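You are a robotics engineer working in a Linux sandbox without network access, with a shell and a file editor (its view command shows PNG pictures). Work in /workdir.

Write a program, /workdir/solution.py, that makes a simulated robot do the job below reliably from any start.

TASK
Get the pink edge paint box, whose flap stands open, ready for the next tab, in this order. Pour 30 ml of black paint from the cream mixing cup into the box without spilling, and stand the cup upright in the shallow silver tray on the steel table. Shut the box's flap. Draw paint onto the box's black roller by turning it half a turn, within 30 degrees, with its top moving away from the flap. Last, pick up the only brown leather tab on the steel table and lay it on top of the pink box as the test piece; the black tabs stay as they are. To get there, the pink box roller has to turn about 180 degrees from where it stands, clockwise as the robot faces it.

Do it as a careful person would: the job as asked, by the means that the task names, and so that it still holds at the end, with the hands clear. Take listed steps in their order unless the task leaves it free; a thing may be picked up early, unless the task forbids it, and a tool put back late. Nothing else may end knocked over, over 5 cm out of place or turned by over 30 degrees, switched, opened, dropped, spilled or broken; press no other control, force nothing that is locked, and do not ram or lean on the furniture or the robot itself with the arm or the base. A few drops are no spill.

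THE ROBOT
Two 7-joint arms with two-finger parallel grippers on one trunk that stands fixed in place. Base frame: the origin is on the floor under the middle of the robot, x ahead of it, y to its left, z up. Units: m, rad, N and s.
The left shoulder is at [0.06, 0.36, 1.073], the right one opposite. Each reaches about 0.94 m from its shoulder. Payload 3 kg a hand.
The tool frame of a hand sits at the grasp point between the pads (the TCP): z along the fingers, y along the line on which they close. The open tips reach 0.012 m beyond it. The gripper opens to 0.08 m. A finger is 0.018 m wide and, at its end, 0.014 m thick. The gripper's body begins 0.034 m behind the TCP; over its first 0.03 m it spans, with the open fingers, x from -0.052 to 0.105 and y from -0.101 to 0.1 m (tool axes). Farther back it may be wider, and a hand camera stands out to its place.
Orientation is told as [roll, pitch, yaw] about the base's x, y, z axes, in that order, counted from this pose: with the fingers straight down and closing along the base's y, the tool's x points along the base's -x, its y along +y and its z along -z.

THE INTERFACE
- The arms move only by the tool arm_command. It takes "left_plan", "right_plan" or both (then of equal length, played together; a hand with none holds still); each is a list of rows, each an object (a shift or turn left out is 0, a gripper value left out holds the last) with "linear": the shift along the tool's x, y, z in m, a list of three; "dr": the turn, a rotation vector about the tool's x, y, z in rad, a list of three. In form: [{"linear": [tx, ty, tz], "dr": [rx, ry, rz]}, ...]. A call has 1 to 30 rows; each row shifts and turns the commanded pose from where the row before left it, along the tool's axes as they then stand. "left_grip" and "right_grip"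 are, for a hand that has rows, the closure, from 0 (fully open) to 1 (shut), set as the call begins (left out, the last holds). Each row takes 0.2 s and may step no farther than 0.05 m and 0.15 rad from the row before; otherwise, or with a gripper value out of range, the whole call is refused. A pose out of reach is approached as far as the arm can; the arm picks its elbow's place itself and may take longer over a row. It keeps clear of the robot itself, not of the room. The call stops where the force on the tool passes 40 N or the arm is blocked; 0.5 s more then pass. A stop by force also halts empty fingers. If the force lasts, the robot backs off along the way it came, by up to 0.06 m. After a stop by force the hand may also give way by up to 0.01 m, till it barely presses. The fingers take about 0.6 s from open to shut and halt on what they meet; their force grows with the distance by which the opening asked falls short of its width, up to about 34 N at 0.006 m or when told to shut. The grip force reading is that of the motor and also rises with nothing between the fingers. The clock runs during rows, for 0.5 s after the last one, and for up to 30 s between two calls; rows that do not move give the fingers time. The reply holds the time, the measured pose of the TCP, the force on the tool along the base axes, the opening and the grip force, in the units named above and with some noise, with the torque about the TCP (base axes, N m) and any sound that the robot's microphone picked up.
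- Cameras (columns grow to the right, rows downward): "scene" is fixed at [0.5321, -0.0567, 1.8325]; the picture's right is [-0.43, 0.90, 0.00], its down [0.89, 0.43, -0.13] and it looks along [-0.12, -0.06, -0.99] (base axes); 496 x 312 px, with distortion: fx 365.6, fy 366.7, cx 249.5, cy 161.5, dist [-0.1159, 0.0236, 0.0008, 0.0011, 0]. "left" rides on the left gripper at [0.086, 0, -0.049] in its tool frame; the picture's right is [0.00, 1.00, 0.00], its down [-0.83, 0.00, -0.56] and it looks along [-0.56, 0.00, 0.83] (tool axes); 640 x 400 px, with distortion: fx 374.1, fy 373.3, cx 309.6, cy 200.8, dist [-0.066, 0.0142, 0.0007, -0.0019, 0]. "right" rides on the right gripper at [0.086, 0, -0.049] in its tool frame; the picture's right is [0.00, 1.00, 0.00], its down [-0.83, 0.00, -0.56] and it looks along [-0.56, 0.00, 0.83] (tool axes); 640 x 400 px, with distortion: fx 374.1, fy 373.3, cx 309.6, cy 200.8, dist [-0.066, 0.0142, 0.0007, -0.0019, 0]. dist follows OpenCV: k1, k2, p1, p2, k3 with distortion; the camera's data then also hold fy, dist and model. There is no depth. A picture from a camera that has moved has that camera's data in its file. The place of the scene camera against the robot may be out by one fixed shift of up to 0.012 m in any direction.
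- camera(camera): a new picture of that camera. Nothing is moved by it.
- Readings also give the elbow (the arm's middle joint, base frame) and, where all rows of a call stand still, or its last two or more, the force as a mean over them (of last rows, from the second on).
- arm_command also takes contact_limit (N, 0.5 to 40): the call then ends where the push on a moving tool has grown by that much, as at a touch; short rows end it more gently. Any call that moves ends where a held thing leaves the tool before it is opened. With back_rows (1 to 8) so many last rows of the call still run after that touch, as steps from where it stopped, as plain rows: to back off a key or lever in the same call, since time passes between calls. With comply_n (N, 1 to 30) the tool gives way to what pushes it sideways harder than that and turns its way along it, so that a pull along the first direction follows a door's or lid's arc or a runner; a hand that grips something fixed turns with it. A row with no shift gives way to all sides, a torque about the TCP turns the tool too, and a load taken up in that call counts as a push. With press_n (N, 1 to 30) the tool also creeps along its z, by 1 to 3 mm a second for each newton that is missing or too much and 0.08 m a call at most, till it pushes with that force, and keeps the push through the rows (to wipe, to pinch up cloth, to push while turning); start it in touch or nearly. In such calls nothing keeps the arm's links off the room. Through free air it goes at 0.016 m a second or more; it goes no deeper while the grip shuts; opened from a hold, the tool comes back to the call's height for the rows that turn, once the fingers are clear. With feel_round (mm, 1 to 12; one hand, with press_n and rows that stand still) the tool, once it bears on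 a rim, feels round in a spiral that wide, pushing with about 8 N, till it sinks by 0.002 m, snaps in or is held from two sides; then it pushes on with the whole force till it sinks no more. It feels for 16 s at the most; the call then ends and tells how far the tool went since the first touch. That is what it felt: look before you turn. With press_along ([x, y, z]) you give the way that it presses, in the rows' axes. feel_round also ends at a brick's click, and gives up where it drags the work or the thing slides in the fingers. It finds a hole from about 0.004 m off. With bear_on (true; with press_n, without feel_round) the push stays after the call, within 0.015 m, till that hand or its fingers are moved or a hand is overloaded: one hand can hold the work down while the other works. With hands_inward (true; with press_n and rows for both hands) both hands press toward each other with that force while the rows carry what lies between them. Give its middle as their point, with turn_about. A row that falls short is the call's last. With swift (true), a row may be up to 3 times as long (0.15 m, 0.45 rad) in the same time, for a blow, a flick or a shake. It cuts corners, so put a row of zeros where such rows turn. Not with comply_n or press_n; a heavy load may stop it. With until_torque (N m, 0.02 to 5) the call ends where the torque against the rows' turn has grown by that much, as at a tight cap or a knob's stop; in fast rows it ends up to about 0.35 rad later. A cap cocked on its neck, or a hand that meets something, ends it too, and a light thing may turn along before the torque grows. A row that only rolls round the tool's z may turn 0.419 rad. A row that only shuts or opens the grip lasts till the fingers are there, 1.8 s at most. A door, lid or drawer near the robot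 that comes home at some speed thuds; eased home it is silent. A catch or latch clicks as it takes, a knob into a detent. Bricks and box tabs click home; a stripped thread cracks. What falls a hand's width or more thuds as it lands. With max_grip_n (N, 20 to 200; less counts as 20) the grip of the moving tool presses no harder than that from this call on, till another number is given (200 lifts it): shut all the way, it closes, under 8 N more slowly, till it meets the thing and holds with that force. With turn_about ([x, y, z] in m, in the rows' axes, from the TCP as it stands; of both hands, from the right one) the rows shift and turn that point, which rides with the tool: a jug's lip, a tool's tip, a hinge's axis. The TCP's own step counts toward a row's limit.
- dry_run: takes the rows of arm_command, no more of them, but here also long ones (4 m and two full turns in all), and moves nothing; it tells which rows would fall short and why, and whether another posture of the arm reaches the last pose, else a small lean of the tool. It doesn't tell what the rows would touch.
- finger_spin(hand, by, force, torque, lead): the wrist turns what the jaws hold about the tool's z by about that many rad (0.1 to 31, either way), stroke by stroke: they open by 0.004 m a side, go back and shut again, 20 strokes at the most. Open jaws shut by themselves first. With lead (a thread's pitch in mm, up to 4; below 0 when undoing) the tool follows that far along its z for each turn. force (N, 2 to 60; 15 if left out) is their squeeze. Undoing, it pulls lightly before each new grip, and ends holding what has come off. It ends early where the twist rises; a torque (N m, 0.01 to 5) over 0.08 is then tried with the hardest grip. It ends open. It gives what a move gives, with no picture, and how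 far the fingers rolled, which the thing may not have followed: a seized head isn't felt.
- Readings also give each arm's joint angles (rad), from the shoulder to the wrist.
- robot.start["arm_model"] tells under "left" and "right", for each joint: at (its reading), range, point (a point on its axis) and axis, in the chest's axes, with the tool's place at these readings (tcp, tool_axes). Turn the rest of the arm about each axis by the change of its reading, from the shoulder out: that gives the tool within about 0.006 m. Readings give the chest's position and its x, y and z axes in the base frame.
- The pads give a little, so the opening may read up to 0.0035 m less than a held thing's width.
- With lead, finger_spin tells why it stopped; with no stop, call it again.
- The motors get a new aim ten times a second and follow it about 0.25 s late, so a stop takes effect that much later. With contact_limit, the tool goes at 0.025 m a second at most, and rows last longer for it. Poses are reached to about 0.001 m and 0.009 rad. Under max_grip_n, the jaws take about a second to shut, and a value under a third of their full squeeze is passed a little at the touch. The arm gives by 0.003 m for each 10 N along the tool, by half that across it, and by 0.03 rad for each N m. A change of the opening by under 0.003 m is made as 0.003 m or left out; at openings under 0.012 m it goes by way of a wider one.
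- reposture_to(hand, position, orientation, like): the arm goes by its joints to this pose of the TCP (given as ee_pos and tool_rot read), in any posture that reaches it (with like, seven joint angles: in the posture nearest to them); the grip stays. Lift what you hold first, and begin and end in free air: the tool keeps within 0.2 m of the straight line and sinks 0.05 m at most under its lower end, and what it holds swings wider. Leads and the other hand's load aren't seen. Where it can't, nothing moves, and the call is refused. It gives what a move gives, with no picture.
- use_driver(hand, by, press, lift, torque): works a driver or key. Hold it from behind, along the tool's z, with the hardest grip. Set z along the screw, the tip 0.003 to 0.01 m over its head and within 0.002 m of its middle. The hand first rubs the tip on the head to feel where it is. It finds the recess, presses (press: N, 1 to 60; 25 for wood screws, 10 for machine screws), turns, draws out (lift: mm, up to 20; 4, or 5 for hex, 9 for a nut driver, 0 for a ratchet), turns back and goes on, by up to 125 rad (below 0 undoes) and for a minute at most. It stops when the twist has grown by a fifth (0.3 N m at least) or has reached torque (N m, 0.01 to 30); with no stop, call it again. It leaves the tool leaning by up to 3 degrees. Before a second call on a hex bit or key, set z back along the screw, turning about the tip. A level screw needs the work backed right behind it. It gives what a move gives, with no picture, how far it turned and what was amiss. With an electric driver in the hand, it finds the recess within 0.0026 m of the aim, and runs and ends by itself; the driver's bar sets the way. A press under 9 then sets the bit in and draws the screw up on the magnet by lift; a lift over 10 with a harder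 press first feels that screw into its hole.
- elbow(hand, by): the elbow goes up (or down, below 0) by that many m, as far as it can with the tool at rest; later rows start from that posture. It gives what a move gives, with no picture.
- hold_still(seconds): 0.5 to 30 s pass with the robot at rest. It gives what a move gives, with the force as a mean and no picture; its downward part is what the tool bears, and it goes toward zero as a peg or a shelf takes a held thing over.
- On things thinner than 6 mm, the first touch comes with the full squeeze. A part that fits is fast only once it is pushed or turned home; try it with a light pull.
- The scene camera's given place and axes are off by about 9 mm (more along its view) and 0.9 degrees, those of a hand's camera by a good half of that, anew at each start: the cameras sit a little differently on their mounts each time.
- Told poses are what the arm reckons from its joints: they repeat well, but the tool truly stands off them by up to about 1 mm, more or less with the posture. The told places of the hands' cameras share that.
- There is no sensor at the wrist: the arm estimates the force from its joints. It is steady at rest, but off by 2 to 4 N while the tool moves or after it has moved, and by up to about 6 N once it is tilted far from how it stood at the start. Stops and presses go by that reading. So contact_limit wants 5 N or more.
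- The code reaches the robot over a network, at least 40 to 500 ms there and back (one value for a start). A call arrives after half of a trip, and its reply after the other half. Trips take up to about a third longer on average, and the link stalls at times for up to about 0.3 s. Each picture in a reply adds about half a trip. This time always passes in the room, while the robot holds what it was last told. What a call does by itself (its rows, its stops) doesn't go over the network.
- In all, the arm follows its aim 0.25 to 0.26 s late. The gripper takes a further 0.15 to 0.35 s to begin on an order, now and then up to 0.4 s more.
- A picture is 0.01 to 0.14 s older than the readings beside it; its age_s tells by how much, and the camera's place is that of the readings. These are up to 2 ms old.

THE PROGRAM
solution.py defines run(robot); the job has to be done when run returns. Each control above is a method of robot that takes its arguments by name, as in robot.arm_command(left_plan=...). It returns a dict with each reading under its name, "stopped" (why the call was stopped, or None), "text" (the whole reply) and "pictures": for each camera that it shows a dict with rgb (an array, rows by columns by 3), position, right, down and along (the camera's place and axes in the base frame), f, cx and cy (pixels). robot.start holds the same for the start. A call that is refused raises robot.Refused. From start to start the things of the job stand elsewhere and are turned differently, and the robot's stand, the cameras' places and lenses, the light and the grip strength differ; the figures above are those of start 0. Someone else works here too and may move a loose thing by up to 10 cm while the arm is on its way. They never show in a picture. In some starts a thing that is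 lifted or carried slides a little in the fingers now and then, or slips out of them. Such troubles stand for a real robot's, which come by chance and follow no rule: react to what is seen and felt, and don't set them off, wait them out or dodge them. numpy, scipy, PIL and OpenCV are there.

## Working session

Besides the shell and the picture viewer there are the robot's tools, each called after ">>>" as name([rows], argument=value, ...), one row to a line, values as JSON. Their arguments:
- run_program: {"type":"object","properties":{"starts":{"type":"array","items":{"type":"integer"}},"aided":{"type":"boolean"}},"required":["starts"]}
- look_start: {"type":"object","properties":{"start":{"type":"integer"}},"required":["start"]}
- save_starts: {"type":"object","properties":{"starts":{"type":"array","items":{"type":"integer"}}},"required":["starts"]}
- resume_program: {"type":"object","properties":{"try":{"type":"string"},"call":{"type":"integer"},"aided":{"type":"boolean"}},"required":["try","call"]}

Start 0 reads:
time: 0.0
left_ee_pos: [0.6114, 0.1542, 1.0806]
left_tool_rot: [0.0, 0.0, -0.002]
left_contact_force: [0.0, 0.0, 0.0]
left_ft_torque: [0.0, 0.0, 0.0]
left_opening: 0.0802
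left_gripper_force: 0.0
left_joint angles: [0.26, 0.115, 0.101, 1.899, -0.014, 1.127, 0.365]
left_elbow: [0.172, 0.322, 1.3768]
right_ee_pos: [0.5866, -0.3517, 1.1285]
right_tool_rot: [0.0, 0.0, 0.0]
right_contact_force: [0.0, 0.0, 0.0]
right_ft_torque: [0.0, 0.0, 0.0]
right_opening: 0.0802
right_gripper_force: 0.0
right_joint angles: [0.017, -0.099, 0.0, 2.035, 0.0, 1.206, 0.016]
right_elbow: [0.111, -0.3591, 1.3961]
chest position: [0.0001, 0.0001, 1.0731]
chest axes: [[1.0, -0.0002, 0.0], [0.0002, 1.0, 0.0], [0.0, 0.0, 1.0]]
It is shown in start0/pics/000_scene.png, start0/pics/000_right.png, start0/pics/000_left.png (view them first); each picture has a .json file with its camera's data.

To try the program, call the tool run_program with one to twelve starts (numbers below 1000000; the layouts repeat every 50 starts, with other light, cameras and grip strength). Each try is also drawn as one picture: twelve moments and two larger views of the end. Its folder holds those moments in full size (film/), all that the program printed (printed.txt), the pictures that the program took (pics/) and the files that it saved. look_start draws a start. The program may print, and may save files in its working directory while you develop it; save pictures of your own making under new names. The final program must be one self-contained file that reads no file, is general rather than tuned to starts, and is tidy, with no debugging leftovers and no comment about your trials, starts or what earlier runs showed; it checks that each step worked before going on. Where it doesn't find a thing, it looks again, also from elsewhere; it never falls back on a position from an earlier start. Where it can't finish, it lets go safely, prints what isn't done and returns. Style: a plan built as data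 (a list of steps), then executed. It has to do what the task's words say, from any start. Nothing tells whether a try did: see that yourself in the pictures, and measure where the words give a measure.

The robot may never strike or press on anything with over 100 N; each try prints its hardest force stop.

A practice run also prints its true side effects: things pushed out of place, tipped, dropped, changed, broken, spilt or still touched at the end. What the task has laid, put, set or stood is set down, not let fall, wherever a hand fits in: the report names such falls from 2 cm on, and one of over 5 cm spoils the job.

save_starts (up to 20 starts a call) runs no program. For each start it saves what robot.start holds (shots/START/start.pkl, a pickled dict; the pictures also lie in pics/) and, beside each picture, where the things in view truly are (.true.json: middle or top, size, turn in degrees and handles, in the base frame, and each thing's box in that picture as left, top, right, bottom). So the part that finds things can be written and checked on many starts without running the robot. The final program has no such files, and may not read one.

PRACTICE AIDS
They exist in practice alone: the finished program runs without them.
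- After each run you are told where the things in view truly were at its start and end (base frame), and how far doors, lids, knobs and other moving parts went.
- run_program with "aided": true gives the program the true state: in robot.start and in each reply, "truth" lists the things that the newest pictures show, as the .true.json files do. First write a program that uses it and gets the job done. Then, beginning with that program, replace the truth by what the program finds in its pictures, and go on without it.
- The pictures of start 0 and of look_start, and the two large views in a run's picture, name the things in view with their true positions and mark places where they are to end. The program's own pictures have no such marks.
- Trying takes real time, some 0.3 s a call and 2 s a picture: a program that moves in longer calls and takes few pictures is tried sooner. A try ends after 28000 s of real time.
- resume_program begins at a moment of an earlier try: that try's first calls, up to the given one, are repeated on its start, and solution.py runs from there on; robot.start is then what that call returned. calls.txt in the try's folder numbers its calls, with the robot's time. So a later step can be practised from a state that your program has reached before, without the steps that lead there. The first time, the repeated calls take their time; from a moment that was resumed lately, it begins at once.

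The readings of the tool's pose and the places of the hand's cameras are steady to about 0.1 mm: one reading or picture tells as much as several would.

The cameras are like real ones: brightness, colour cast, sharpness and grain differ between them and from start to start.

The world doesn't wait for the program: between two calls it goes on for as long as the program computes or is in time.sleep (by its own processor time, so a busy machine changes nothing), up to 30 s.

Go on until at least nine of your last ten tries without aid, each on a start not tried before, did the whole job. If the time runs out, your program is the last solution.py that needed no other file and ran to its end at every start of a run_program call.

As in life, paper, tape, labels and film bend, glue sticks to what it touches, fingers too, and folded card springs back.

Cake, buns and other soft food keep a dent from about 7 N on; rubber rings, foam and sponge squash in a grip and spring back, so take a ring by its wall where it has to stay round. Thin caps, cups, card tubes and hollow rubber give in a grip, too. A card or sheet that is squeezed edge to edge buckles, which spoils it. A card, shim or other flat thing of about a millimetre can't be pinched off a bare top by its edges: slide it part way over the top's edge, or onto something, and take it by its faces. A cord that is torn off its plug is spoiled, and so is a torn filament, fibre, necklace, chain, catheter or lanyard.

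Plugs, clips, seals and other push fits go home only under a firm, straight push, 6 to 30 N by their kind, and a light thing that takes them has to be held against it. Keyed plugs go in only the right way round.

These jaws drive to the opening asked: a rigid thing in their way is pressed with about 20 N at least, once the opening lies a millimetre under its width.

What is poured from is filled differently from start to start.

```bash
cd /workdir; ls -laR . | head -50; cat start0/pics/*.json; nproc; free -g; python3 -V
```

```text
.:
total 16
drwxr-xr-x  4 agent agent 4096 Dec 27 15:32 .
drwxr-xr-x 22 root  root  4096 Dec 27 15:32 ..
drwxr-xr-x  2 agent agent 4096 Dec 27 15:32 pics
drwxr-xr-x  3 agent agent 4096 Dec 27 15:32 start0

./pics:
total 8
drwxr-xr-x 2 agent agent 4096 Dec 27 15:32 .
drwxr-xr-x 4 agent agent 4096 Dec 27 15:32 ..

./start0:
total 12
drwxr-xr-x 3 agent agent 4096 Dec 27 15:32 .
drwxr-xr-x 4 agent agent 4096 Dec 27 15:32 ..
drwxr-xr-x 2 agent agent 4096 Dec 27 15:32 pics

./start0/pics:
total 924
drwxr-xr-x 2 agent agent   4096 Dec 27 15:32 .
drwxr-xr-x 3 agent agent   4096 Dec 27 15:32 ..
-rw-r--r-- 1 agent agent    271 Jan  1  1970 000_left.json
-rw-r--r-- 1 agent agent 327156 Jan  1  1970 000_left.png
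-rw-r--r-- 1 agent agent    274 Jan  1  1970 000_right.json
-rw-r--r-- 1 agent agent 363449 Jan  1  1970 000_right.png
-rw-r--r-- 1 agent agent    276 Jan  1  1970 000_scene.json
-rw-r--r-- 1 agent agent 231857 Jan  1  1970 000_scene.png
{"position": [0.5261, 0.1541, 1.13], "right": [0.0012, 1.0, -0.0009], "down": [0.827, -0.0005, 0.5623], "along": [0.5623, -0.0014, -0.827], "f": 374.1, "cx": 309.6, "cy": 200.8, "fy": 373.3, "dist": [-0.066, 0.0142, 0.0007, -0.0019, 0], "model": "radial", "age_s": 0.031}{"position": [0.5006, -0.3518, 1.1768], "right": [0.0003, 1.0, -0.0011], "down": [0.8272, 0.0004, 0.5619], "along": [0.5619, -0.0011, -0.8272], "f": 374.1, "cx": 309.6, "cy": 200.8, "fy": 373.3, "dist": [-0.066, 0.0142, 0.0007, -0.0019, 0], "model": "radial", "age_s": 0.04}{"position": [0.5321, -0.0567, 1.8325], "right": [-0.4301, 0.9028, 0.0], "down": [0.8949, 0.4263, -0.1318], "along": [-0.119, -0.0567, -0.9913], "f": 365.6, "cx": 249.5, "cy": 161.5, "fy": 366.7, "dist": [-0.1159, 0.0236, 0.0008, 0.0011, 0], "model": "radial", "age_s": 0.081}2
               total        used        free      shared  buff/cache   available
Mem:               3           0           3           0           0           3
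Swap:              0           0           0
Python 3.13.15
```

View /workdir/start0/pics/000_scene.png

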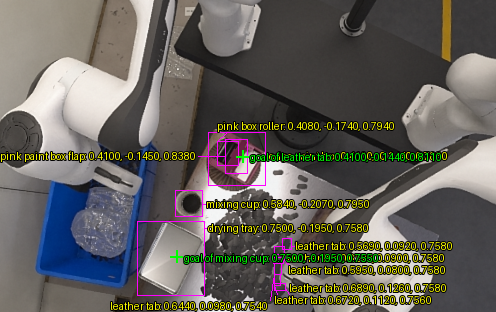

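View /workdir/start0/pics/000_left.png

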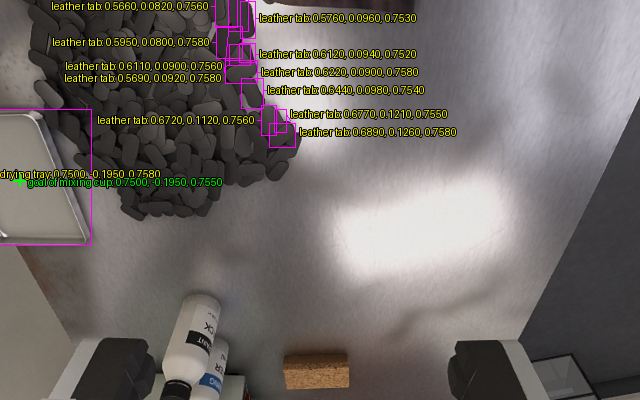

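View /workdir/start0/pics/000_right.png

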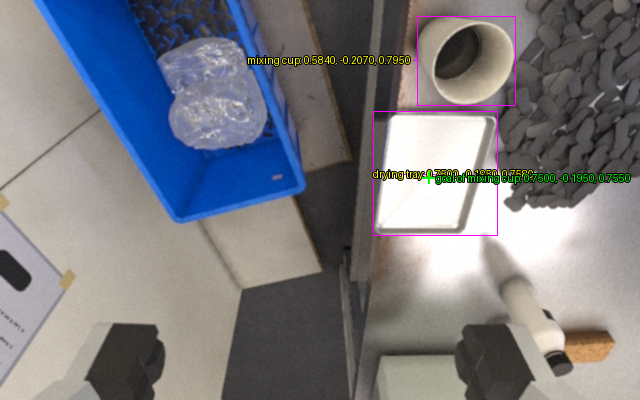

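>>> save_starts(starts=[0,1,2,3,4,5,6,7,8,9,10,11,12,13,14,15,16,17,18,19])

```text
shots/0: start.pkl, pics/000_scene.true.json, pics/000_right.true.json, pics/000_left.true.json
shots/1: start.pkl, pics/000_scene.true.json, pics/000_right.true.json, pics/000_left.true.json
shots/2: start.pkl, pics/000_scene.true.json, pics/000_right.true.json, pics/000_left.true.json
shots/3: start.pkl, pics/000_scene.true.json, pics/000_right.true.json, pics/000_left.true.json
shots/4: start.pkl, pics/000_scene.true.json, pics/000_right.true.json, pics/000_left.true.json
shots/5: start.pkl, pics/000_scene.true.json, pics/000_right.true.json, pics/000_left.true.json
shots/6: start.pkl, pics/000_scene.true.json, pics/000_right.true.json, pics/000_left.true.json
shots/7: start.pkl, pics/000_scene.true.json, pics/000_right.true.json, pics/000_left.true.json
shots/8: start.pkl, pics/000_scene.true.json, pics/000_right.true.json, pics/000_left.true.json
shots/9: start.pkl, pics/000_scene.true.json, pics/000_right.true.json, pics/000_left.true.json
shots/10: start.pkl, pics/000_scene.true.json, pics/000_right.true.json, pics/000_left.true.json
shots/11: start.pkl, pics/000_scene.true.json, pics/000_right.true.json, pics/000_left.true.json
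shots/12: start.pkl, pics/000_scene.true.json, pics/000_right.true.json, pics/000_left.true.json
shots/13: start.pkl, pics/000_scene.true.json, pics/000_right.true.json, pics/000_left.true.json
shots/14: start.pkl, pics/000_scene.true.json, pics/000_right.true.json, pics/000_left.true.json
shots/15: start.pkl, pics/000_scene.true.json, pics/000_right.true.json, pics/000_left.true.json
shots/16: start.pkl, pics/000_scene.true.json, pics/000_right.true.json, pics/000_left.true.json
shots/17: start.pkl, pics/000_scene.true.json, pics/000_right.true.json, pics/000_left.true.json
shots/18: start.pkl, pics/000_scene.true.json, pics/000_right.true.json, pics/000_left.true.json
shots/19: start.pkl, pics/000_scene.true.json, pics/000_right.true.json, pics/000_left.true.json
```

```bash
cd /workdir; ls -R shots/0; cat shots/0/pics/000_scene.true.json; echo; cat shots/0/pics/000_right.true.json; python3 -c "
import pickle
d=pickle.load(open('shots/0/start.pkl','rb'))
for k,v in d.items():
    if k!='pictures': print(k,':',v)
print(d['pictures'].keys(), {k:(v if k!='rgb' else v.shape) for k,v in d['pictures']['scene'].items()})
"
```

```text
shots/0:
pics
start.pkl

shots/0/pics:
000_left.json
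000_left.png
000_left.true.json
000_right.json
000_right.png
000_right.true.json
000_scene.json
000_scene.png
000_scene.true.json
{"time_s": 0.0, "things": [{"name": "mixing cup", "centre": [0.584, -0.207, 0.795], "size": [0.072, 0.07, 0.09], "yaw": 48.0, "tilt": 0, "foot_top_z": [0.75, 0.84], "box": [175, 190, 202, 216]}, {"name": "edge paint box", "centre": [0.41, -0.144, 0.788], "size": [0.13, 0.11, 0.04], "yaw": -95.0, "tilt": 0, "foot_top_z": [0.768, 0.808], "box": [208, 132, 265, 185]}, {"name": "drying tray", "centre": [0.75, -0.195, 0.758], "size": [0.18, 0.13, 0.016], "yaw": 0.0, "tilt": 0, "foot_top_z": [0.75, 0.766], "box": [137, 221, 204, 295]}, {"name": "pink paint box flap", "centre": [0.41, -0.145, 0.838], "handles": [[0.409, -0.156, 0.862]], "moves": "turns", "axis": [1.0, -0.08, 0.0], "pivot": [0.411, -0.133, 0.809], "now": 115.0, "shut_open": [0.0, 115.0], "box": [225, 139, 247, 173]}, {"name": "pink box roller", "centre": [0.408, -0.174, 0.794], "moves": "turns", "axis": [1.0, -0.08, 0.0], "pivot": [0.408, -0.174, 0.794], "now": 0.0, "shut_open": [0.0, 360.0], "box": [217, 141, 238, 165]}, {"name": "leather tab", "centre": [0.622, 0.09, 0.758], "size": [0.031, 0.016, 0.002], "yaw": -68.0, "tilt": 2, "foot_top_z": [0.757, 0.759], "box": [273, 257, 283, 263]}, {"name": "leather tab", "centre": [0.595, 0.08, 0.758], "size": [0.031, 0.016, 0.002], "yaw": -39.0, "tilt": 13, "foot_top_z": [0.754, 0.763], "box": [274, 246, 284, 254]}, {"name": "leather tab", "centre": [0.611, 0.09, 0.756], "size": [0.031, 0.016, 0.002], "yaw": 33.0, "tilt": 2, "foot_top_z": [0.754, 0.757]}, {"name": "leather tab", "centre": [0.569, 0.092, 0.758], "size": [0.031, 0.016, 0.002], "yaw": 1.0, "tilt": 18, "foot_top_z": [0.753, 0.763], "box": [282, 238, 291, 249]}, {"name": "leather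 tab", "centre": [0.689, 0.126, 0.758], "size": [0.031, 0.016, 0.002], "yaw": -51.0, "tilt": 7, "foot_top_z": [0.756, 0.761], "box": [274, 283, 285, 290]}, {"name": "leather tab", "centre": [0.672, 0.112, 0.756], "size": [0.031, 0.016, 0.002], "yaw": -4.0, "tilt": 6, "foot_top_z": [0.754, 0.759], "box": [274, 274, 280, 285]}, {"name": "leather tab", "centre": [0.644, 0.098, 0.754], "size": [0.031, 0.016, 0.002], "yaw": 14.0, "tilt": 5, "foot_top_z": [0.752, 0.757], "box": [274, 263, 281, 274]}, {"name": "leather tab", "centre": [0.677, 0.121, 0.755], "size": [0.031, 0.016, 0.002], "yaw": 25.0, "tilt": 7, "foot_top_z": [0.752, 0.758]}, {"name": "leather tab", "centre": [0.612, 0.094, 0.752], "size": [0.031, 0.016, 0.002], "yaw": 7.0, "tilt": 5, "foot_top_z": [0.75, 0.755]}, {"name": "leather tab", "centre": [0.576, 0.096, 0.753], "size": [0.031, 0.016, 0.002], "yaw": 3.0, "tilt": 11, "foot_top_z": [0.75, 0.755]}, {"name": "leather tab", "centre": [0.566, 0.082, 0.756], "size": [0.031, 0.016, 0.002], "yaw": -33.0, "tilt": 3, "foot_top_z": [0.754, 0.758]}]}
{"time_s": 0.0, "things": [{"name": "mixing cup", "centre": [0.584, -0.207, 0.795], "size": [0.072, 0.07, 0.09], "yaw": 48.0, "tilt": 0, "foot_top_z": [0.75, 0.84], "box": [417, 16, 515, 105]}, {"name": "edge paint box", "centre": [0.41, -0.144, 0.788], "size": [0.13, 0.11, 0.04], "yaw": -95.0, "tilt": 0, "foot_top_z": [0.768, 0.808]}, {"name": "drying tray", "centre": [0.75, -0.195, 0.758], "size": [0.18, 0.13, 0.016], "yaw": 0.0, "tilt": 0, "foot_top_z": [0.75, 0.766], "box": [373, 111, 497, 235]}, {"name": "pink paint box flap", "centre": [0.41, -0.145, 0.838], "handles": [[0.409, -0.156, 0.862]], "moves": "turns", "axis": [1.0, -0.08, 0.0], "pivot": [0.411, -0.133, 0.809], "now": 115.0, "shut_open": [0.0, 115.0]}, {"name":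 "pink box roller", "centre": [0.408, -0.174, 0.794], "moves": "turns", "axis": [1.0, -0.08, 0.0], "pivot": [0.408, -0.174, 0.794], "now": 0.0, "shut_open": [0.0, 360.0]}, {"name": "leather tab", "centre": [0.622, 0.09, 0.758], "size": [0.031, 0.016, 0.002], "yaw": -68.0, "tilt": 2, "foot_top_z": [0.757, 0.759]}, {"name": "leather tab", "centre": [0.595, 0.08, 0.758], "size": [0.031, 0.016, 0.002], "yaw": -39.0, "tilt": 13, "foot_top_z": [0.754, 0.763]}, {"name": "leather tab", "centre": [0.611, 0.09, 0.756], "size": [0.031, 0.016, 0.002], "yaw": 33.0, "tilt": 2, "foot_top_z": [0.754, 0.757]}, {"name": "leather tab", "centre": [0.569, 0.092, 0.758], "size": [0.031, 0.016, 0.002], "yaw": 1.0, "tilt": 18, "foot_top_z": [0.753, 0.763]}, {"name": "leather tab", "centre": [0.689, 0.126, 0.758], "size": [0.031, 0.016, 0.002], "yaw": -51.0, "tilt": 7, "foot_top_z": [0.756, 0.761]}, {"name": "leather tab", "centre": [0.672, 0.112, 0.756], "size": [0.031, 0.016, 0.002], "yaw": -4.0, "tilt": 6, "foot_top_z": [0.754, 0.759]}, {"name": "leather tab", "centre": [0.644, 0.098, 0.754], "size": [0.031, 0.016, 0.002], "yaw": 14.0, "tilt": 5, "foot_top_z": [0.752, 0.757]}, {"name": "leather tab", "centre": [0.677, 0.121, 0.755], "size": [0.031, 0.016, 0.002], "yaw": 25.0, "tilt": 7, "foot_top_z": [0.752, 0.758]}, {"name": "leather tab", "centre": [0.612, 0.094, 0.752], "size": [0.031, 0.016, 0.002], "yaw": 7.0, "tilt": 5, "foot_top_z": [0.75, 0.755]}, {"name": "leather tab", "centre": [0.576, 0.096, 0.753], "size": [0.031, 0.016, 0.002], "yaw": 3.0, "tilt": 11, "foot_top_z": [0.75, 0.755]}, {"name": "leather tab", "centre": [0.566, 0.082, 0.756], "size": [0.031, 0.016, 0.002], "yaw": -33.0, "tilt": 3, "foot_top_z": [0.754, 0.758]}]}stopped : None
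text : time: 0.0
left_ee_pos: [0.6114, 0.1542, 1.0806]
left_tool_rot: [0.0, 0.0, -0.002]
left_contact_force: [0.0, 0.0, 0.0]
left_ft_torque: [0.0, 0.0, 0.0]
left_opening: 0.0802
left_gripper_force: 0.0
left_joint angles: [0.26, 0.115, 0.101, 1.899, -0.014, 1.127, 0.365]
left_elbow: [0.172, 0.322, 1.3768]
right_ee_pos: [0.5866, -0.3517, 1.1285]
right_tool_rot: [0.0, 0.0, 0.0]
right_contact_force: [0.0, 0.0, 0.0]
right_ft_torque: [0.0, 0.0, 0.0]
right_opening: 0.0802
right_gripper_force: 0.0
right_joint angles: [0.017, -0.099, 0.0, 2.035, 0.0, 1.206, 0.016]
right_elbow: [0.111, -0.3591, 1.3961]
chest position: [0.0001, 0.0001, 1.0731]
chest axes: [[1.0, -0.0002, 0.0], [0.0002, 1.0, 0.0], [0.0, 0.0, 1.0]]
time : 0.0
left_ee_pos : [0.6114, 0.1542, 1.0806]
left_tool_rot : [0.0, 0.0, -0.002]
left_contact_force : [0.0, 0.0, 0.0]
left_ft_torque : [0.0, 0.0, 0.0]
left_opening : 0.0802
left_gripper_force : 0.0
left_joint angles : [0.26, 0.115, 0.101, 1.899, -0.014, 1.127, 0.365]
left_elbow : [0.172, 0.322, 1.3768]
right_ee_pos : [0.5866, -0.3517, 1.1285]
right_tool_rot : [0.0, 0.0, 0.0]
right_contact_force : [0.0, 0.0, 0.0]
right_ft_torque : [0.0, 0.0, 0.0]
right_opening : 0.0802
right_gripper_force : 0.0
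right_joint angles : [0.017, -0.099, 0.0, 2.035, 0.0, 1.206, 0.016]
right_elbow : [0.111, -0.3591, 1.3961]
chest position : [0.0001, 0.0001, 1.0731]
chest axes : [[1.0, -0.0002, 0.0], [0.0002, 1.0, 0.0], [0.0, 0.0, 1.0]]
arm_model : {'left': {'at': [0.25988, 0.11589, 0.10105, 1.89839, -0.01309, 1.12766, 0.36495], 'range': [[-2.86234, 2.86234], [-1.72788, 1.72788], [-2.86234, 2.86234], [0.10472, 3.03687], [-2.86234, 2.86234], [-0.57596, 3.12414], [-3.64774, 2.07694]], 'point': [[0.06, 0.36, 0.0], [0.06, 0.36, 0.0], [0.0953, 0.3506, 0.3139], [0.172, 0.3216, 0.3044], [0.5294, 0.1858, 0.2143], [0.5294, 0.1858, 0.2143], [0.6116, 0.1544, 0.1074]], 'axis': [[0.0, 0.0, -1.0], [0.257, 0.9664, 0.0], [-0.1118, 0.0297, -0.9933], [0.3525, 0.9357, -0.0117], [-0.8437, 0.3232, 0.4286], [0.3578, 0.9338, 0.0002], [-0.0003, -0.0001, 1.0]], 'slides': [False, False, False, False, False, False, False], 'tcp': [0.6116, 0.1544, 0.0074], 'tool_axes': [[-1.0, 0.001, -0.0003], [0.001, 1.0, 0.0001], [0.0003, 0.0001, -1.0]]}, 'right': {'at': [0.01658, -0.09966, -0.00052, 2.03558, -0.00035, 1.2055, 0.01623], 'range': [[-2.86234, 2.86234], [-1.72788, 1.72788], [-2.86234, 2.86234], [0.10472, 3.03687], [-2.86234, 2.86234], [-0.57596, 3.12414], [-3.64774, 2.07694]], 'point': [[0.06, -0.36, 0.0], [0.06, -0.36, 0.0], [0.0286, -0.3605, 0.3144], [0.1107, -0.3592, 0.3226], [0.4987, -0.353, 0.2626], [0.4987, -0.353, 0.2626], [0.5867, -0.3516, 0.1556]], 'axis': [[0.0, 0.0, 1.0], [-0.0166, 0.9999, 0.0], [-0.0995, -0.0017, 0.995], [-0.016, 0.9999, 0.0001], [0.9339, 0.015, -0.3571], [-0.0161, 0.9999, -0.0002], [0.0001, -0.0002, -1.0]], 'slides': [False, False, False, False, False, False, False], 'tcp': [0.5867, -0.3516, 0.0556], 'tool_axes': [[-1.0, 0.0, -0.0001], [0.0, 1.0, -0.0002], [0.0001, -0.0002, -1.0]]}}
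dict_keys(['scene', 'right', 'left']) {'position': array([ 0.5321, -0.0567,  1.8325]), 'right': array([-0.4301,  0.9028,  0.    ]), 'down': array([ 0.8949,  0.4263, -0.1318]), 'along': array([-0.119 , -0.0567, -0.9913]), 'f': 365.6, 'cx': 249.5, 'cy': 161.5, 'fy': 366.7, 'dist': array([-0.1159,  0.0236,  0.0008,  0.0011,  0.    ]), 'model': 'radial', 'age_s': 0.081, 'rgb': (312, 496, 3)}
```

```bash
cd /workdir; mkdir -p tmp; python3 -c "
import json,glob
for s in range(20):
    seen={}
    for c in ['scene','left','right']:
        t=json.load(open(f'shots/{s}/pics/000_{c}.true.json'))['things']
        for x in t:
            seen.setdefault((x['name'],tuple(x['centre'])),x)
    print('==',s)
    nt=0
    for (n,c),x in seen.items():
        if n=='leather tab': nt+=1; continue
        print('  ',n,{k:v for k,v in x.items() if k not in('name','box','moves','shut_open')})
    print('   tabs',nt)
"
python3 -c "
from PIL import Image
im=Image.new('RGB',(496*4,312*5))
for s in range(20):
    im.paste(Image.open(f'/workdir/shots/{s}/pics/000_scene.png'),((s%4)*496,(s//4)*312))
im.save('/workdir/tmp/m.png')
Image.open('/workdir/shots/0/pics/000_scene.png').resize((496*3,312*3),Image.LANCZOS).save('/workdir/tmp/s0.png')
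"
```

```text
== 0
   mixing cup {'centre': [0.584, -0.207, 0.795], 'size': [0.072, 0.07, 0.09], 'yaw': 48.0, 'tilt': 0, 'foot_top_z': [0.75, 0.84]}
   edge paint box {'centre': [0.41, -0.144, 0.788], 'size': [0.13, 0.11, 0.04], 'yaw': -95.0, 'tilt': 0, 'foot_top_z': [0.768, 0.808]}
   drying tray {'centre': [0.75, -0.195, 0.758], 'size': [0.18, 0.13, 0.016], 'yaw': 0.0, 'tilt': 0, 'foot_top_z': [0.75, 0.766]}
   pink paint box flap {'centre': [0.41, -0.145, 0.838], 'handles': [[0.409, -0.156, 0.862]], 'axis': [1.0, -0.08, 0.0], 'pivot': [0.411, -0.133, 0.809], 'now': 115.0}
   pink box roller {'centre': [0.408, -0.174, 0.794], 'axis': [1.0, -0.08, 0.0], 'pivot': [0.408, -0.174, 0.794], 'now': 0.0}
   tabs 11
== 1
   mixing cup {'centre': [0.521, -0.254, 0.795], 'size': [0.072, 0.07, 0.09], 'yaw': 64.0, 'tilt': 0, 'foot_top_z': [0.75, 0.84]}
   edge paint box {'centre': [0.36, -0.194, 0.788], 'size': [0.13, 0.11, 0.04], 'yaw': -95.0, 'tilt': 0, 'foot_top_z': [0.768, 0.808]}
   drying tray {'centre': [0.921, -0.191, 0.758], 'size': [0.18, 0.13, 0.016], 'yaw': -2.0, 'tilt': 0, 'foot_top_z': [0.75, 0.766]}
   pink paint box flap {'centre': [0.36, -0.195, 0.838], 'handles': [[0.359, -0.206, 0.862]], 'axis': [1.0, -0.08, 0.0], 'pivot': [0.361, -0.183, 0.809], 'now': 115.0}
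   pink box roller {'centre': [0.358, -0.224, 0.794], 'axis': [1.0, -0.08, 0.0], 'pivot': [0.358, -0.224, 0.794], 'now': 0.0}
   tabs 11
== 2
   mixing cup {'centre': [0.556, -0.136, 0.795], 'size': [0.072, 0.07, 0.09], 'yaw': 88.0, 'tilt': 0, 'foot_top_z': [0.75, 0.84]}
   edge paint box {'centre': [0.41, -0.094, 0.788], 'size': [0.13, 0.11, 0.04], 'yaw': -95.0, 'tilt': 0, 'foot_top_z': [0.768, 0.808]}
   drying tray {'centre': [0.75, -0.145, 0.758], 'size': [0.18, 0.13, 0.016], 'yaw': 0.0, 'tilt': 0, 'foot_top_z': [0.75, 0.766]}
   pink paint box flap {'centre': [0.41, -0.095, 0.838], 'handles': [[0.409, -0.106, 0.862]], 'axis': [1.0, -0.08, 0.0], 'pivot': [0.411, -0.083, 0.809], 'now': 115.0}
   pink box roller {'centre': [0.408, -0.124, 0.794], 'axis': [1.0, -0.08, 0.0], 'pivot': [0.408, -0.124, 0.794], 'now': 0.0}
   round bamboo stand {'centre': [0.424, -0.099, 0.759], 'size': [0.163, 0.163, 0.018], 'yaw': -90.0, 'tilt': 0, 'foot_top_z': [0.75, 0.768]}
   tabs 10
== 3
   mixing cup {'centre': [0.719, -0.224, 0.795], 'size': [0.072, 0.07, 0.09], 'yaw': -3.0, 'tilt': 0, 'foot_top_z': [0.75, 0.84]}
   edge paint box {'centre': [0.36, -0.194, 0.788], 'size': [0.13, 0.11, 0.04], 'yaw': -95.0, 'tilt': 0, 'foot_top_z': [0.768, 0.808]}
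   drying tray {'centre': [0.892, -0.215, 0.758], 'size': [0.18, 0.13, 0.016], 'yaw': 80.0, 'tilt': 0, 'foot_top_z': [0.75, 0.766]}
   pink paint box flap {'centre': [0.36, -0.195, 0.838], 'handles': [[0.359, -0.206, 0.862]], 'axis': [1.0, -0.08, 0.0], 'pivot': [0.361, -0.183, 0.809], 'now': 115.0}
   pink box roller {'centre': [0.358, -0.224, 0.794], 'axis': [1.0, -0.08, 0.0], 'pivot': [0.358, -0.224, 0.794], 'now': 0.0}
   tabs 11
== 4
   mixing cup {'centre': [0.547, -0.162, 0.795], 'size': [0.072, 0.07, 0.09], 'yaw': 126.0, 'tilt': 0, 'foot_top_z': [0.75, 0.84]}
   edge paint box {'centre': [0.36, -0.094, 0.788], 'size': [0.13, 0.11, 0.04], 'yaw': -95.0, 'tilt': 0, 'foot_top_z': [0.768, 0.808]}
   drying tray {'centre': [0.7, -0.145, 0.758], 'size': [0.18, 0.13, 0.016], 'yaw': 0.0, 'tilt': 0, 'foot_top_z': [0.75, 0.766]}
   pink paint box flap {'centre': [0.36, -0.095, 0.838], 'handles': [[0.359, -0.106, 0.862]], 'axis': [1.0, -0.08, 0.0], 'pivot': [0.361, -0.083, 0.809], 'now': 115.0}
   pink box roller {'centre': [0.358, -0.124, 0.794], 'axis': [1.0, -0.08, 0.0], 'pivot': [0.358, -0.124, 0.794], 'now': 0.0}
   tabs 11
== 5
   mixing cup {'centre': [0.59, -0.18, 0.795], 'size': [0.072, 0.07, 0.09], 'yaw': -90.0, 'tilt': 0, 'foot_top_z': [0.75, 0.84]}
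   edge paint box {'centre': [0.41, -0.144, 0.788], 'size': [0.13, 0.11, 0.04], 'yaw': -95.0, 'tilt': 0, 'foot_top_z': [0.768, 0.808]}
   drying tray {'centre': [0.75, -0.195, 0.758], 'size': [0.18, 0.13, 0.016], 'yaw': 0.0, 'tilt': 0, 'foot_top_z': [0.75, 0.766]}
   pink paint box flap {'centre': [0.41, -0.145, 0.838], 'handles': [[0.409, -0.156, 0.862]], 'axis': [1.0, -0.08, 0.0], 'pivot': [0.411, -0.133, 0.809], 'now': 115.0}
   pink box roller {'centre': [0.408, -0.174, 0.794], 'axis': [1.0, -0.08, 0.0], 'pivot': [0.408, -0.174, 0.794], 'now': 0.0}
   tabs 11
== 6
   mixing cup {'centre': [0.44, -0.13, 0.795], 'size': [0.072, 0.07, 0.09], 'yaw': -90.0, 'tilt': 0, 'foot_top_z': [0.75, 0.84]}
   edge paint box {'centre': [0.26, -0.094, 0.788], 'size': [0.13, 0.11, 0.04], 'yaw': -95.0, 'tilt': 0, 'foot_top_z': [0.768, 0.808]}
   drying tray {'centre': [0.81, -0.133, 0.758], 'size': [0.18, 0.13, 0.016], 'yaw': 2.0, 'tilt': 0, 'foot_top_z': [0.75, 0.766]}
   pink paint box flap {'centre': [0.26, -0.095, 0.838], 'handles': [[0.259, -0.106, 0.862]], 'axis': [1.0, -0.08, 0.0], 'pivot': [0.261, -0.083, 0.809], 'now': 115.0}
   pink box roller {'centre': [0.258, -0.124, 0.794], 'axis': [1.0, -0.08, 0.0], 'pivot': [0.258, -0.124, 0.794], 'now': 0.0}
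   tabs 11
== 7
   mixing cup {'centre': [0.568, -0.211, 0.795], 'size': [0.072, 0.07, 0.09], 'yaw': 61.0, 'tilt': 0, 'foot_top_z': [0.75, 0.84]}
   edge paint box {'centre': [0.41, -0.144, 0.788], 'size': [0.13, 0.11, 0.04], 'yaw': -95.0, 'tilt': 0, 'foot_top_z': [0.768, 0.808]}
   drying tray {'centre': [0.893, -0.156, 0.758], 'size': [0.18, 0.13, 0.016], 'yaw': -91.0, 'tilt': 0, 'foot_top_z': [0.75, 0.766]}
   pink paint box flap {'centre': [0.41, -0.145, 0.838], 'handles': [[0.409, -0.156, 0.862]], 'axis': [1.0, -0.08, 0.0], 'pivot': [0.411, -0.133, 0.809], 'now': 115.0}
   pink box roller {'centre': [0.408, -0.174, 0.794], 'axis': [1.0, -0.08, 0.0], 'pivot': [0.408, -0.174, 0.794], 'now': 0.0}
   tabs 11
== 8
   mixing cup {'centre': [0.49, -0.28, 0.795], 'size': [0.072, 0.07, 0.09], 'yaw': -90.0, 'tilt': 0, 'foot_top_z': [0.75, 0.84]}
   edge paint box {'centre': [0.31, -0.244, 0.788], 'size': [0.13, 0.11, 0.04], 'yaw': -95.0, 'tilt': 0, 'foot_top_z': [0.768, 0.808]}
   drying tray {'centre': [0.884, -0.273, 0.758], 'size': [0.18, 0.13, 0.016], 'yaw': -164.0, 'tilt': 0, 'foot_top_z': [0.75, 0.766]}
   pink paint box flap {'centre': [0.31, -0.245, 0.838], 'handles': [[0.309, -0.256, 0.862]], 'axis': [1.0, -0.08, 0.0], 'pivot': [0.311, -0.233, 0.809], 'now': 115.0}
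   pink box roller {'centre': [0.308, -0.274, 0.794], 'axis': [1.0, -0.08, 0.0], 'pivot': [0.308, -0.274, 0.794], 'now': 0.0}
   tabs 11
== 9
   mixing cup {'centre': [0.65, -0.194, 0.795], 'size': [0.072, 0.07, 0.09], 'yaw': -23.0, 'tilt': 0, 'foot_top_z': [0.75, 0.84]}
   edge paint box {'centre': [0.46, -0.144, 0.788], 'size': [0.13, 0.11, 0.04], 'yaw': -95.0, 'tilt': 0, 'foot_top_z': [0.768, 0.808]}
   drying tray {'centre': [0.8, -0.195, 0.758], 'size': [0.18, 0.13, 0.016], 'yaw': 0.0, 'tilt': 0, 'foot_top_z': [0.75, 0.766]}
   pink paint box flap {'centre': [0.46, -0.145, 0.838], 'handles': [[0.459, -0.156, 0.862]], 'axis': [1.0, -0.08, 0.0], 'pivot': [0.461, -0.133, 0.809], 'now': 115.0}
   pink box roller {'centre': [0.458, -0.174, 0.794], 'axis': [1.0, -0.08, 0.0], 'pivot': [0.458, -0.174, 0.794], 'now': 0.0}
   wiping rag {'centre': [0.536, 0.193, 0.76], 'corners': [[0.616, 0.246, 0.757], [0.472, 0.252, 0.764], [0.462, 0.141, 0.762], [0.61, 0.12, 0.757]], 'top_z': 0.783, 'own_corners': [[0.457, 0.237, 0.759], [0.462, 0.141, 0.762], [0.61, 0.12, 0.757], [0.602, 0.213, 0.76]], 'lies_open': 0.39}
   tabs 10
== 10
   mixing cup {'centre': [0.58, -0.162, 0.795], 'size': [0.072, 0.07, 0.09], 'yaw': -126.0, 'tilt': 0, 'foot_top_z': [0.75, 0.84]}
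   edge paint box {'centre': [0.41, -0.094, 0.788], 'size': [0.13, 0.11, 0.04], 'yaw': -95.0, 'tilt': 0, 'foot_top_z': [0.768, 0.808]}
   drying tray {'centre': [0.75, -0.145, 0.758], 'size': [0.18, 0.13, 0.016], 'yaw': 0.0, 'tilt': 0, 'foot_top_z': [0.75, 0.766]}
   pink paint box flap {'centre': [0.41, -0.095, 0.838], 'handles': [[0.409, -0.106, 0.862]], 'axis': [1.0, -0.08, 0.0], 'pivot': [0.411, -0.083, 0.809], 'now': 115.0}
   pink box roller {'centre': [0.408, -0.124, 0.794], 'axis': [1.0, -0.08, 0.0], 'pivot': [0.408, -0.124, 0.794], 'now': 0.0}
   tabs 11
== 11
   mixing cup {'centre': [0.662, -0.192, 0.795], 'size': [0.072, 0.07, 0.09], 'yaw': 45.0, 'tilt': 0, 'foot_top_z': [0.75, 0.84]}
   edge paint box {'centre': [0.41, -0.144, 0.788], 'size': [0.13, 0.11, 0.04], 'yaw': -95.0, 'tilt': 0, 'foot_top_z': [0.768, 0.808]}
   drying tray {'centre': [0.922, -0.169, 0.758], 'size': [0.18, 0.13, 0.016], 'yaw': -94.0, 'tilt': 0, 'foot_top_z': [0.75, 0.766]}
   pink paint box flap {'centre': [0.41, -0.145, 0.838], 'handles': [[0.409, -0.156, 0.862]], 'axis': [1.0, -0.08, 0.0], 'pivot': [0.411, -0.133, 0.809], 'now': 115.0}
   pink box roller {'centre': [0.408, -0.174, 0.794], 'axis': [1.0, -0.08, 0.0], 'pivot': [0.408, -0.174, 0.794], 'now': 0.0}
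   wiping rag {'centre': [0.486, 0.193, 0.76], 'corners': [[0.566, 0.246, 0.757], [0.422, 0.252, 0.764], [0.412, 0.141, 0.762], [0.56, 0.12, 0.757]], 'top_z': 0.783, 'own_corners': [[0.407, 0.237, 0.759], [0.412, 0.141, 0.762], [0.56, 0.12, 0.757], [0.552, 0.213, 0.76]], 'lies_open': 0.39}
   tabs 10
== 12
   mixing cup {'centre': [0.569, -0.201, 0.795], 'size': [0.072, 0.07, 0.09], 'yaw': -71.0, 'tilt': 0, 'foot_top_z': [0.75, 0.84]}
   edge paint box {'centre': [0.41, -0.144, 0.788], 'size': [0.13, 0.11, 0.04], 'yaw': -95.0, 'tilt': 0, 'foot_top_z': [0.768, 0.808]}
   drying tray {'centre': [0.75, -0.195, 0.758], 'size': [0.18, 0.13, 0.016], 'yaw': 0.0, 'tilt': 0, 'foot_top_z': [0.75, 0.766]}
   pink paint box flap {'centre': [0.41, -0.145, 0.838], 'handles': [[0.409, -0.156, 0.862]], 'axis': [1.0, -0.08, 0.0], 'pivot': [0.411, -0.133, 0.809], 'now': 115.0}
   pink box roller {'centre': [0.408, -0.174, 0.794], 'axis': [1.0, -0.08, 0.0], 'pivot': [0.408, -0.174, 0.794], 'now': 0.0}
   wiping rag {'centre': [0.486, 0.193, 0.76], 'corners': [[0.566, 0.246, 0.757], [0.422, 0.252, 0.764], [0.412, 0.141, 0.762], [0.56, 0.12, 0.757]], 'top_z': 0.783, 'own_corners': [[0.407, 0.237, 0.759], [0.412, 0.141, 0.762], [0.56, 0.12, 0.757], [0.552, 0.213, 0.76]], 'lies_open': 0.39}
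   round bamboo stand {'centre': [0.424, -0.149, 0.759], 'size': [0.163, 0.163, 0.018], 'yaw': -90.0, 'tilt': 0, 'foot_top_z': [0.75, 0.768]}
   tabs 9
== 13
   mixing cup {'centre': [0.593, -0.247, 0.795], 'size': [0.072, 0.07, 0.09], 'yaw': -131.0, 'tilt': 0, 'foot_top_z': [0.75, 0.84]}
   edge paint box {'centre': [0.41, -0.194, 0.788], 'size': [0.13, 0.11, 0.04], 'yaw': -95.0, 'tilt': 0, 'foot_top_z': [0.768, 0.808]}
   drying tray {'centre': [0.75, -0.245, 0.758], 'size': [0.18, 0.13, 0.016], 'yaw': 0.0, 'tilt': 0, 'foot_top_z': [0.75, 0.766]}
   pink paint box flap {'centre': [0.41, -0.195, 0.838], 'handles': [[0.409, -0.206, 0.862]], 'axis': [1.0, -0.08, 0.0], 'pivot': [0.411, -0.183, 0.809], 'now': 115.0}
   pink box roller {'centre': [0.408, -0.224, 0.794], 'axis': [1.0, -0.08, 0.0], 'pivot': [0.408, -0.224, 0.794], 'now': 0.0}
   tabs 11
== 14
   mixing cup {'centre': [0.59, -0.18, 0.795], 'size': [0.072, 0.07, 0.09], 'yaw': -90.0, 'tilt': 0, 'foot_top_z': [0.75, 0.84]}
   edge paint box {'centre': [0.41, -0.144, 0.788], 'size': [0.13, 0.11, 0.04], 'yaw': -95.0, 'tilt': 0, 'foot_top_z': [0.768, 0.808]}
   drying tray {'centre': [0.75, -0.195, 0.758], 'size': [0.18, 0.13, 0.016], 'yaw': 0.0, 'tilt': 0, 'foot_top_z': [0.75, 0.766]}
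   pink paint box flap {'centre': [0.41, -0.145, 0.838], 'handles': [[0.409, -0.156, 0.862]], 'axis': [1.0, -0.08, 0.0], 'pivot': [0.411, -0.133, 0.809], 'now': 115.0}
   pink box roller {'centre': [0.408, -0.174, 0.794], 'axis': [1.0, -0.08, 0.0], 'pivot': [0.408, -0.174, 0.794], 'now': 0.0}
   wiping rag {'centre': [0.486, 0.193, 0.76], 'corners': [[0.566, 0.246, 0.757], [0.422, 0.252, 0.764], [0.412, 0.141, 0.762], [0.56, 0.12, 0.757]], 'top_z': 0.783, 'own_corners': [[0.407, 0.237, 0.759], [0.412, 0.141, 0.762], [0.56, 0.12, 0.757], [0.552, 0.213, 0.76]], 'lies_open': 0.39}
   tabs 10
== 15
   mixing cup {'centre': [0.579, -0.182, 0.795], 'size': [0.072, 0.07, 0.09], 'yaw': 172.0, 'tilt': 0, 'foot_top_z': [0.75, 0.84]}
   edge paint box {'centre': [0.41, -0.144, 0.788], 'size': [0.13, 0.11, 0.04], 'yaw': -95.0, 'tilt': 0, 'foot_top_z': [0.768, 0.808]}
   drying tray {'centre': [0.75, -0.195, 0.758], 'size': [0.18, 0.13, 0.016], 'yaw': 0.0, 'tilt': 0, 'foot_top_z': [0.75, 0.766]}
   pink paint box flap {'centre': [0.41, -0.145, 0.838], 'handles': [[0.409, -0.156, 0.862]], 'axis': [1.0, -0.08, 0.0], 'pivot': [0.411, -0.133, 0.809], 'now': 115.0}
   pink box roller {'centre': [0.408, -0.174, 0.794], 'axis': [1.0, -0.08, 0.0], 'pivot': [0.408, -0.174, 0.794], 'now': 0.0}
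   tabs 11
== 16
   mixing cup {'centre': [0.606, -0.215, 0.795], 'size': [0.072, 0.07, 0.09], 'yaw': 45.0, 'tilt': 0, 'foot_top_z': [0.75, 0.84]}
   edge paint box {'centre': [0.41, -0.144, 0.788], 'size': [0.13, 0.11, 0.04], 'yaw': -95.0, 'tilt': 0, 'foot_top_z': [0.768, 0.808]}
   drying tray {'centre': [0.92, -0.16, 0.758], 'size': [0.18, 0.13, 0.016], 'yaw': 123.0, 'tilt': 0, 'foot_top_z': [0.75, 0.766]}
   pink paint box flap {'centre': [0.41, -0.145, 0.838], 'handles': [[0.409, -0.156, 0.862]], 'axis': [1.0, -0.08, 0.0], 'pivot': [0.411, -0.133, 0.809], 'now': 115.0}
   pink box roller {'centre': [0.408, -0.174, 0.794], 'axis': [1.0, -0.08, 0.0], 'pivot': [0.408, -0.174, 0.794], 'now': 0.0}
   tabs 11
== 17
   mixing cup {'centre': [0.6, -0.203, 0.795], 'size': [0.072, 0.07, 0.09], 'yaw': 68.0, 'tilt': 0, 'foot_top_z': [0.75, 0.84]}
   edge paint box {'centre': [0.41, -0.144, 0.788], 'size': [0.13, 0.11, 0.04], 'yaw': -95.0, 'tilt': 0, 'foot_top_z': [0.768, 0.808]}
   drying tray {'centre': [0.75, -0.195, 0.758], 'size': [0.18, 0.13, 0.016], 'yaw': 0.0, 'tilt': 0, 'foot_top_z': [0.75, 0.766]}
   pink paint box flap {'centre': [0.41, -0.145, 0.838], 'handles': [[0.409, -0.156, 0.862]], 'axis': [1.0, -0.08, 0.0], 'pivot': [0.411, -0.133, 0.809], 'now': 115.0}
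   pink box roller {'centre': [0.408, -0.174, 0.794], 'axis': [1.0, -0.08, 0.0], 'pivot': [0.408, -0.174, 0.794], 'now': 0.0}
   round bamboo stand {'centre': [0.424, -0.149, 0.759], 'size': [0.163, 0.163, 0.018], 'yaw': -90.0, 'tilt': 0, 'foot_top_z': [0.75, 0.768]}
   wiping rag {'centre': [0.486, 0.193, 0.76], 'corners': [[0.566, 0.246, 0.757], [0.422, 0.252, 0.764], [0.412, 0.141, 0.762], [0.56, 0.12, 0.757]], 'top_z': 0.783, 'own_corners': [[0.407, 0.237, 0.759], [0.412, 0.141, 0.762], [0.56, 0.12, 0.757], [0.552, 0.213, 0.76]], 'lies_open': 0.39}
   tabs 9
== 18
   mixing cup {'centre': [0.552, -0.252, 0.795], 'size': [0.072, 0.07, 0.09], 'yaw': 5.0, 'tilt': 0, 'foot_top_z': [0.75, 0.84]}
   edge paint box {'centre': [0.26, -0.194, 0.788], 'size': [0.13, 0.11, 0.04], 'yaw': -95.0, 'tilt': 0, 'foot_top_z': [0.768, 0.808]}
   drying tray {'centre': [0.835, -0.236, 0.758], 'size': [0.18, 0.13, 0.016], 'yaw': 163.0, 'tilt': 0, 'foot_top_z': [0.75, 0.766]}
   pink paint box flap {'centre': [0.26, -0.195, 0.838], 'handles': [[0.259, -0.206, 0.862]], 'axis': [1.0, -0.08, 0.0], 'pivot': [0.261, -0.183, 0.809], 'now': 115.0}
   pink box roller {'centre': [0.258, -0.224, 0.794], 'axis': [1.0, -0.08, 0.0], 'pivot': [0.258, -0.224, 0.794], 'now': 0.0}
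   tabs 11
== 19
   mixing cup {'centre': [0.59, -0.13, 0.795], 'size': [0.072, 0.07, 0.09], 'yaw': -90.0, 'tilt': 0, 'foot_top_z': [0.75, 0.84]}
   edge paint box {'centre': [0.41, -0.094, 0.788], 'size': [0.13, 0.11, 0.04], 'yaw': -95.0, 'tilt': 0, 'foot_top_z': [0.768, 0.808]}
   drying tray {'centre': [0.75, -0.145, 0.758], 'size': [0.18, 0.13, 0.016], 'yaw': 0.0, 'tilt': 0, 'foot_top_z': [0.75, 0.766]}
   pink paint box flap {'centre': [0.41, -0.095, 0.838], 'handles': [[0.409, -0.106, 0.862]], 'axis': [1.0, -0.08, 0.0], 'pivot': [0.411, -0.083, 0.809], 'now': 115.0}
   pink box roller {'centre': [0.408, -0.124, 0.794], 'axis': [1.0, -0.08, 0.0], 'pivot': [0.408, -0.124, 0.794], 'now': 0.0}
   tabs 11
```

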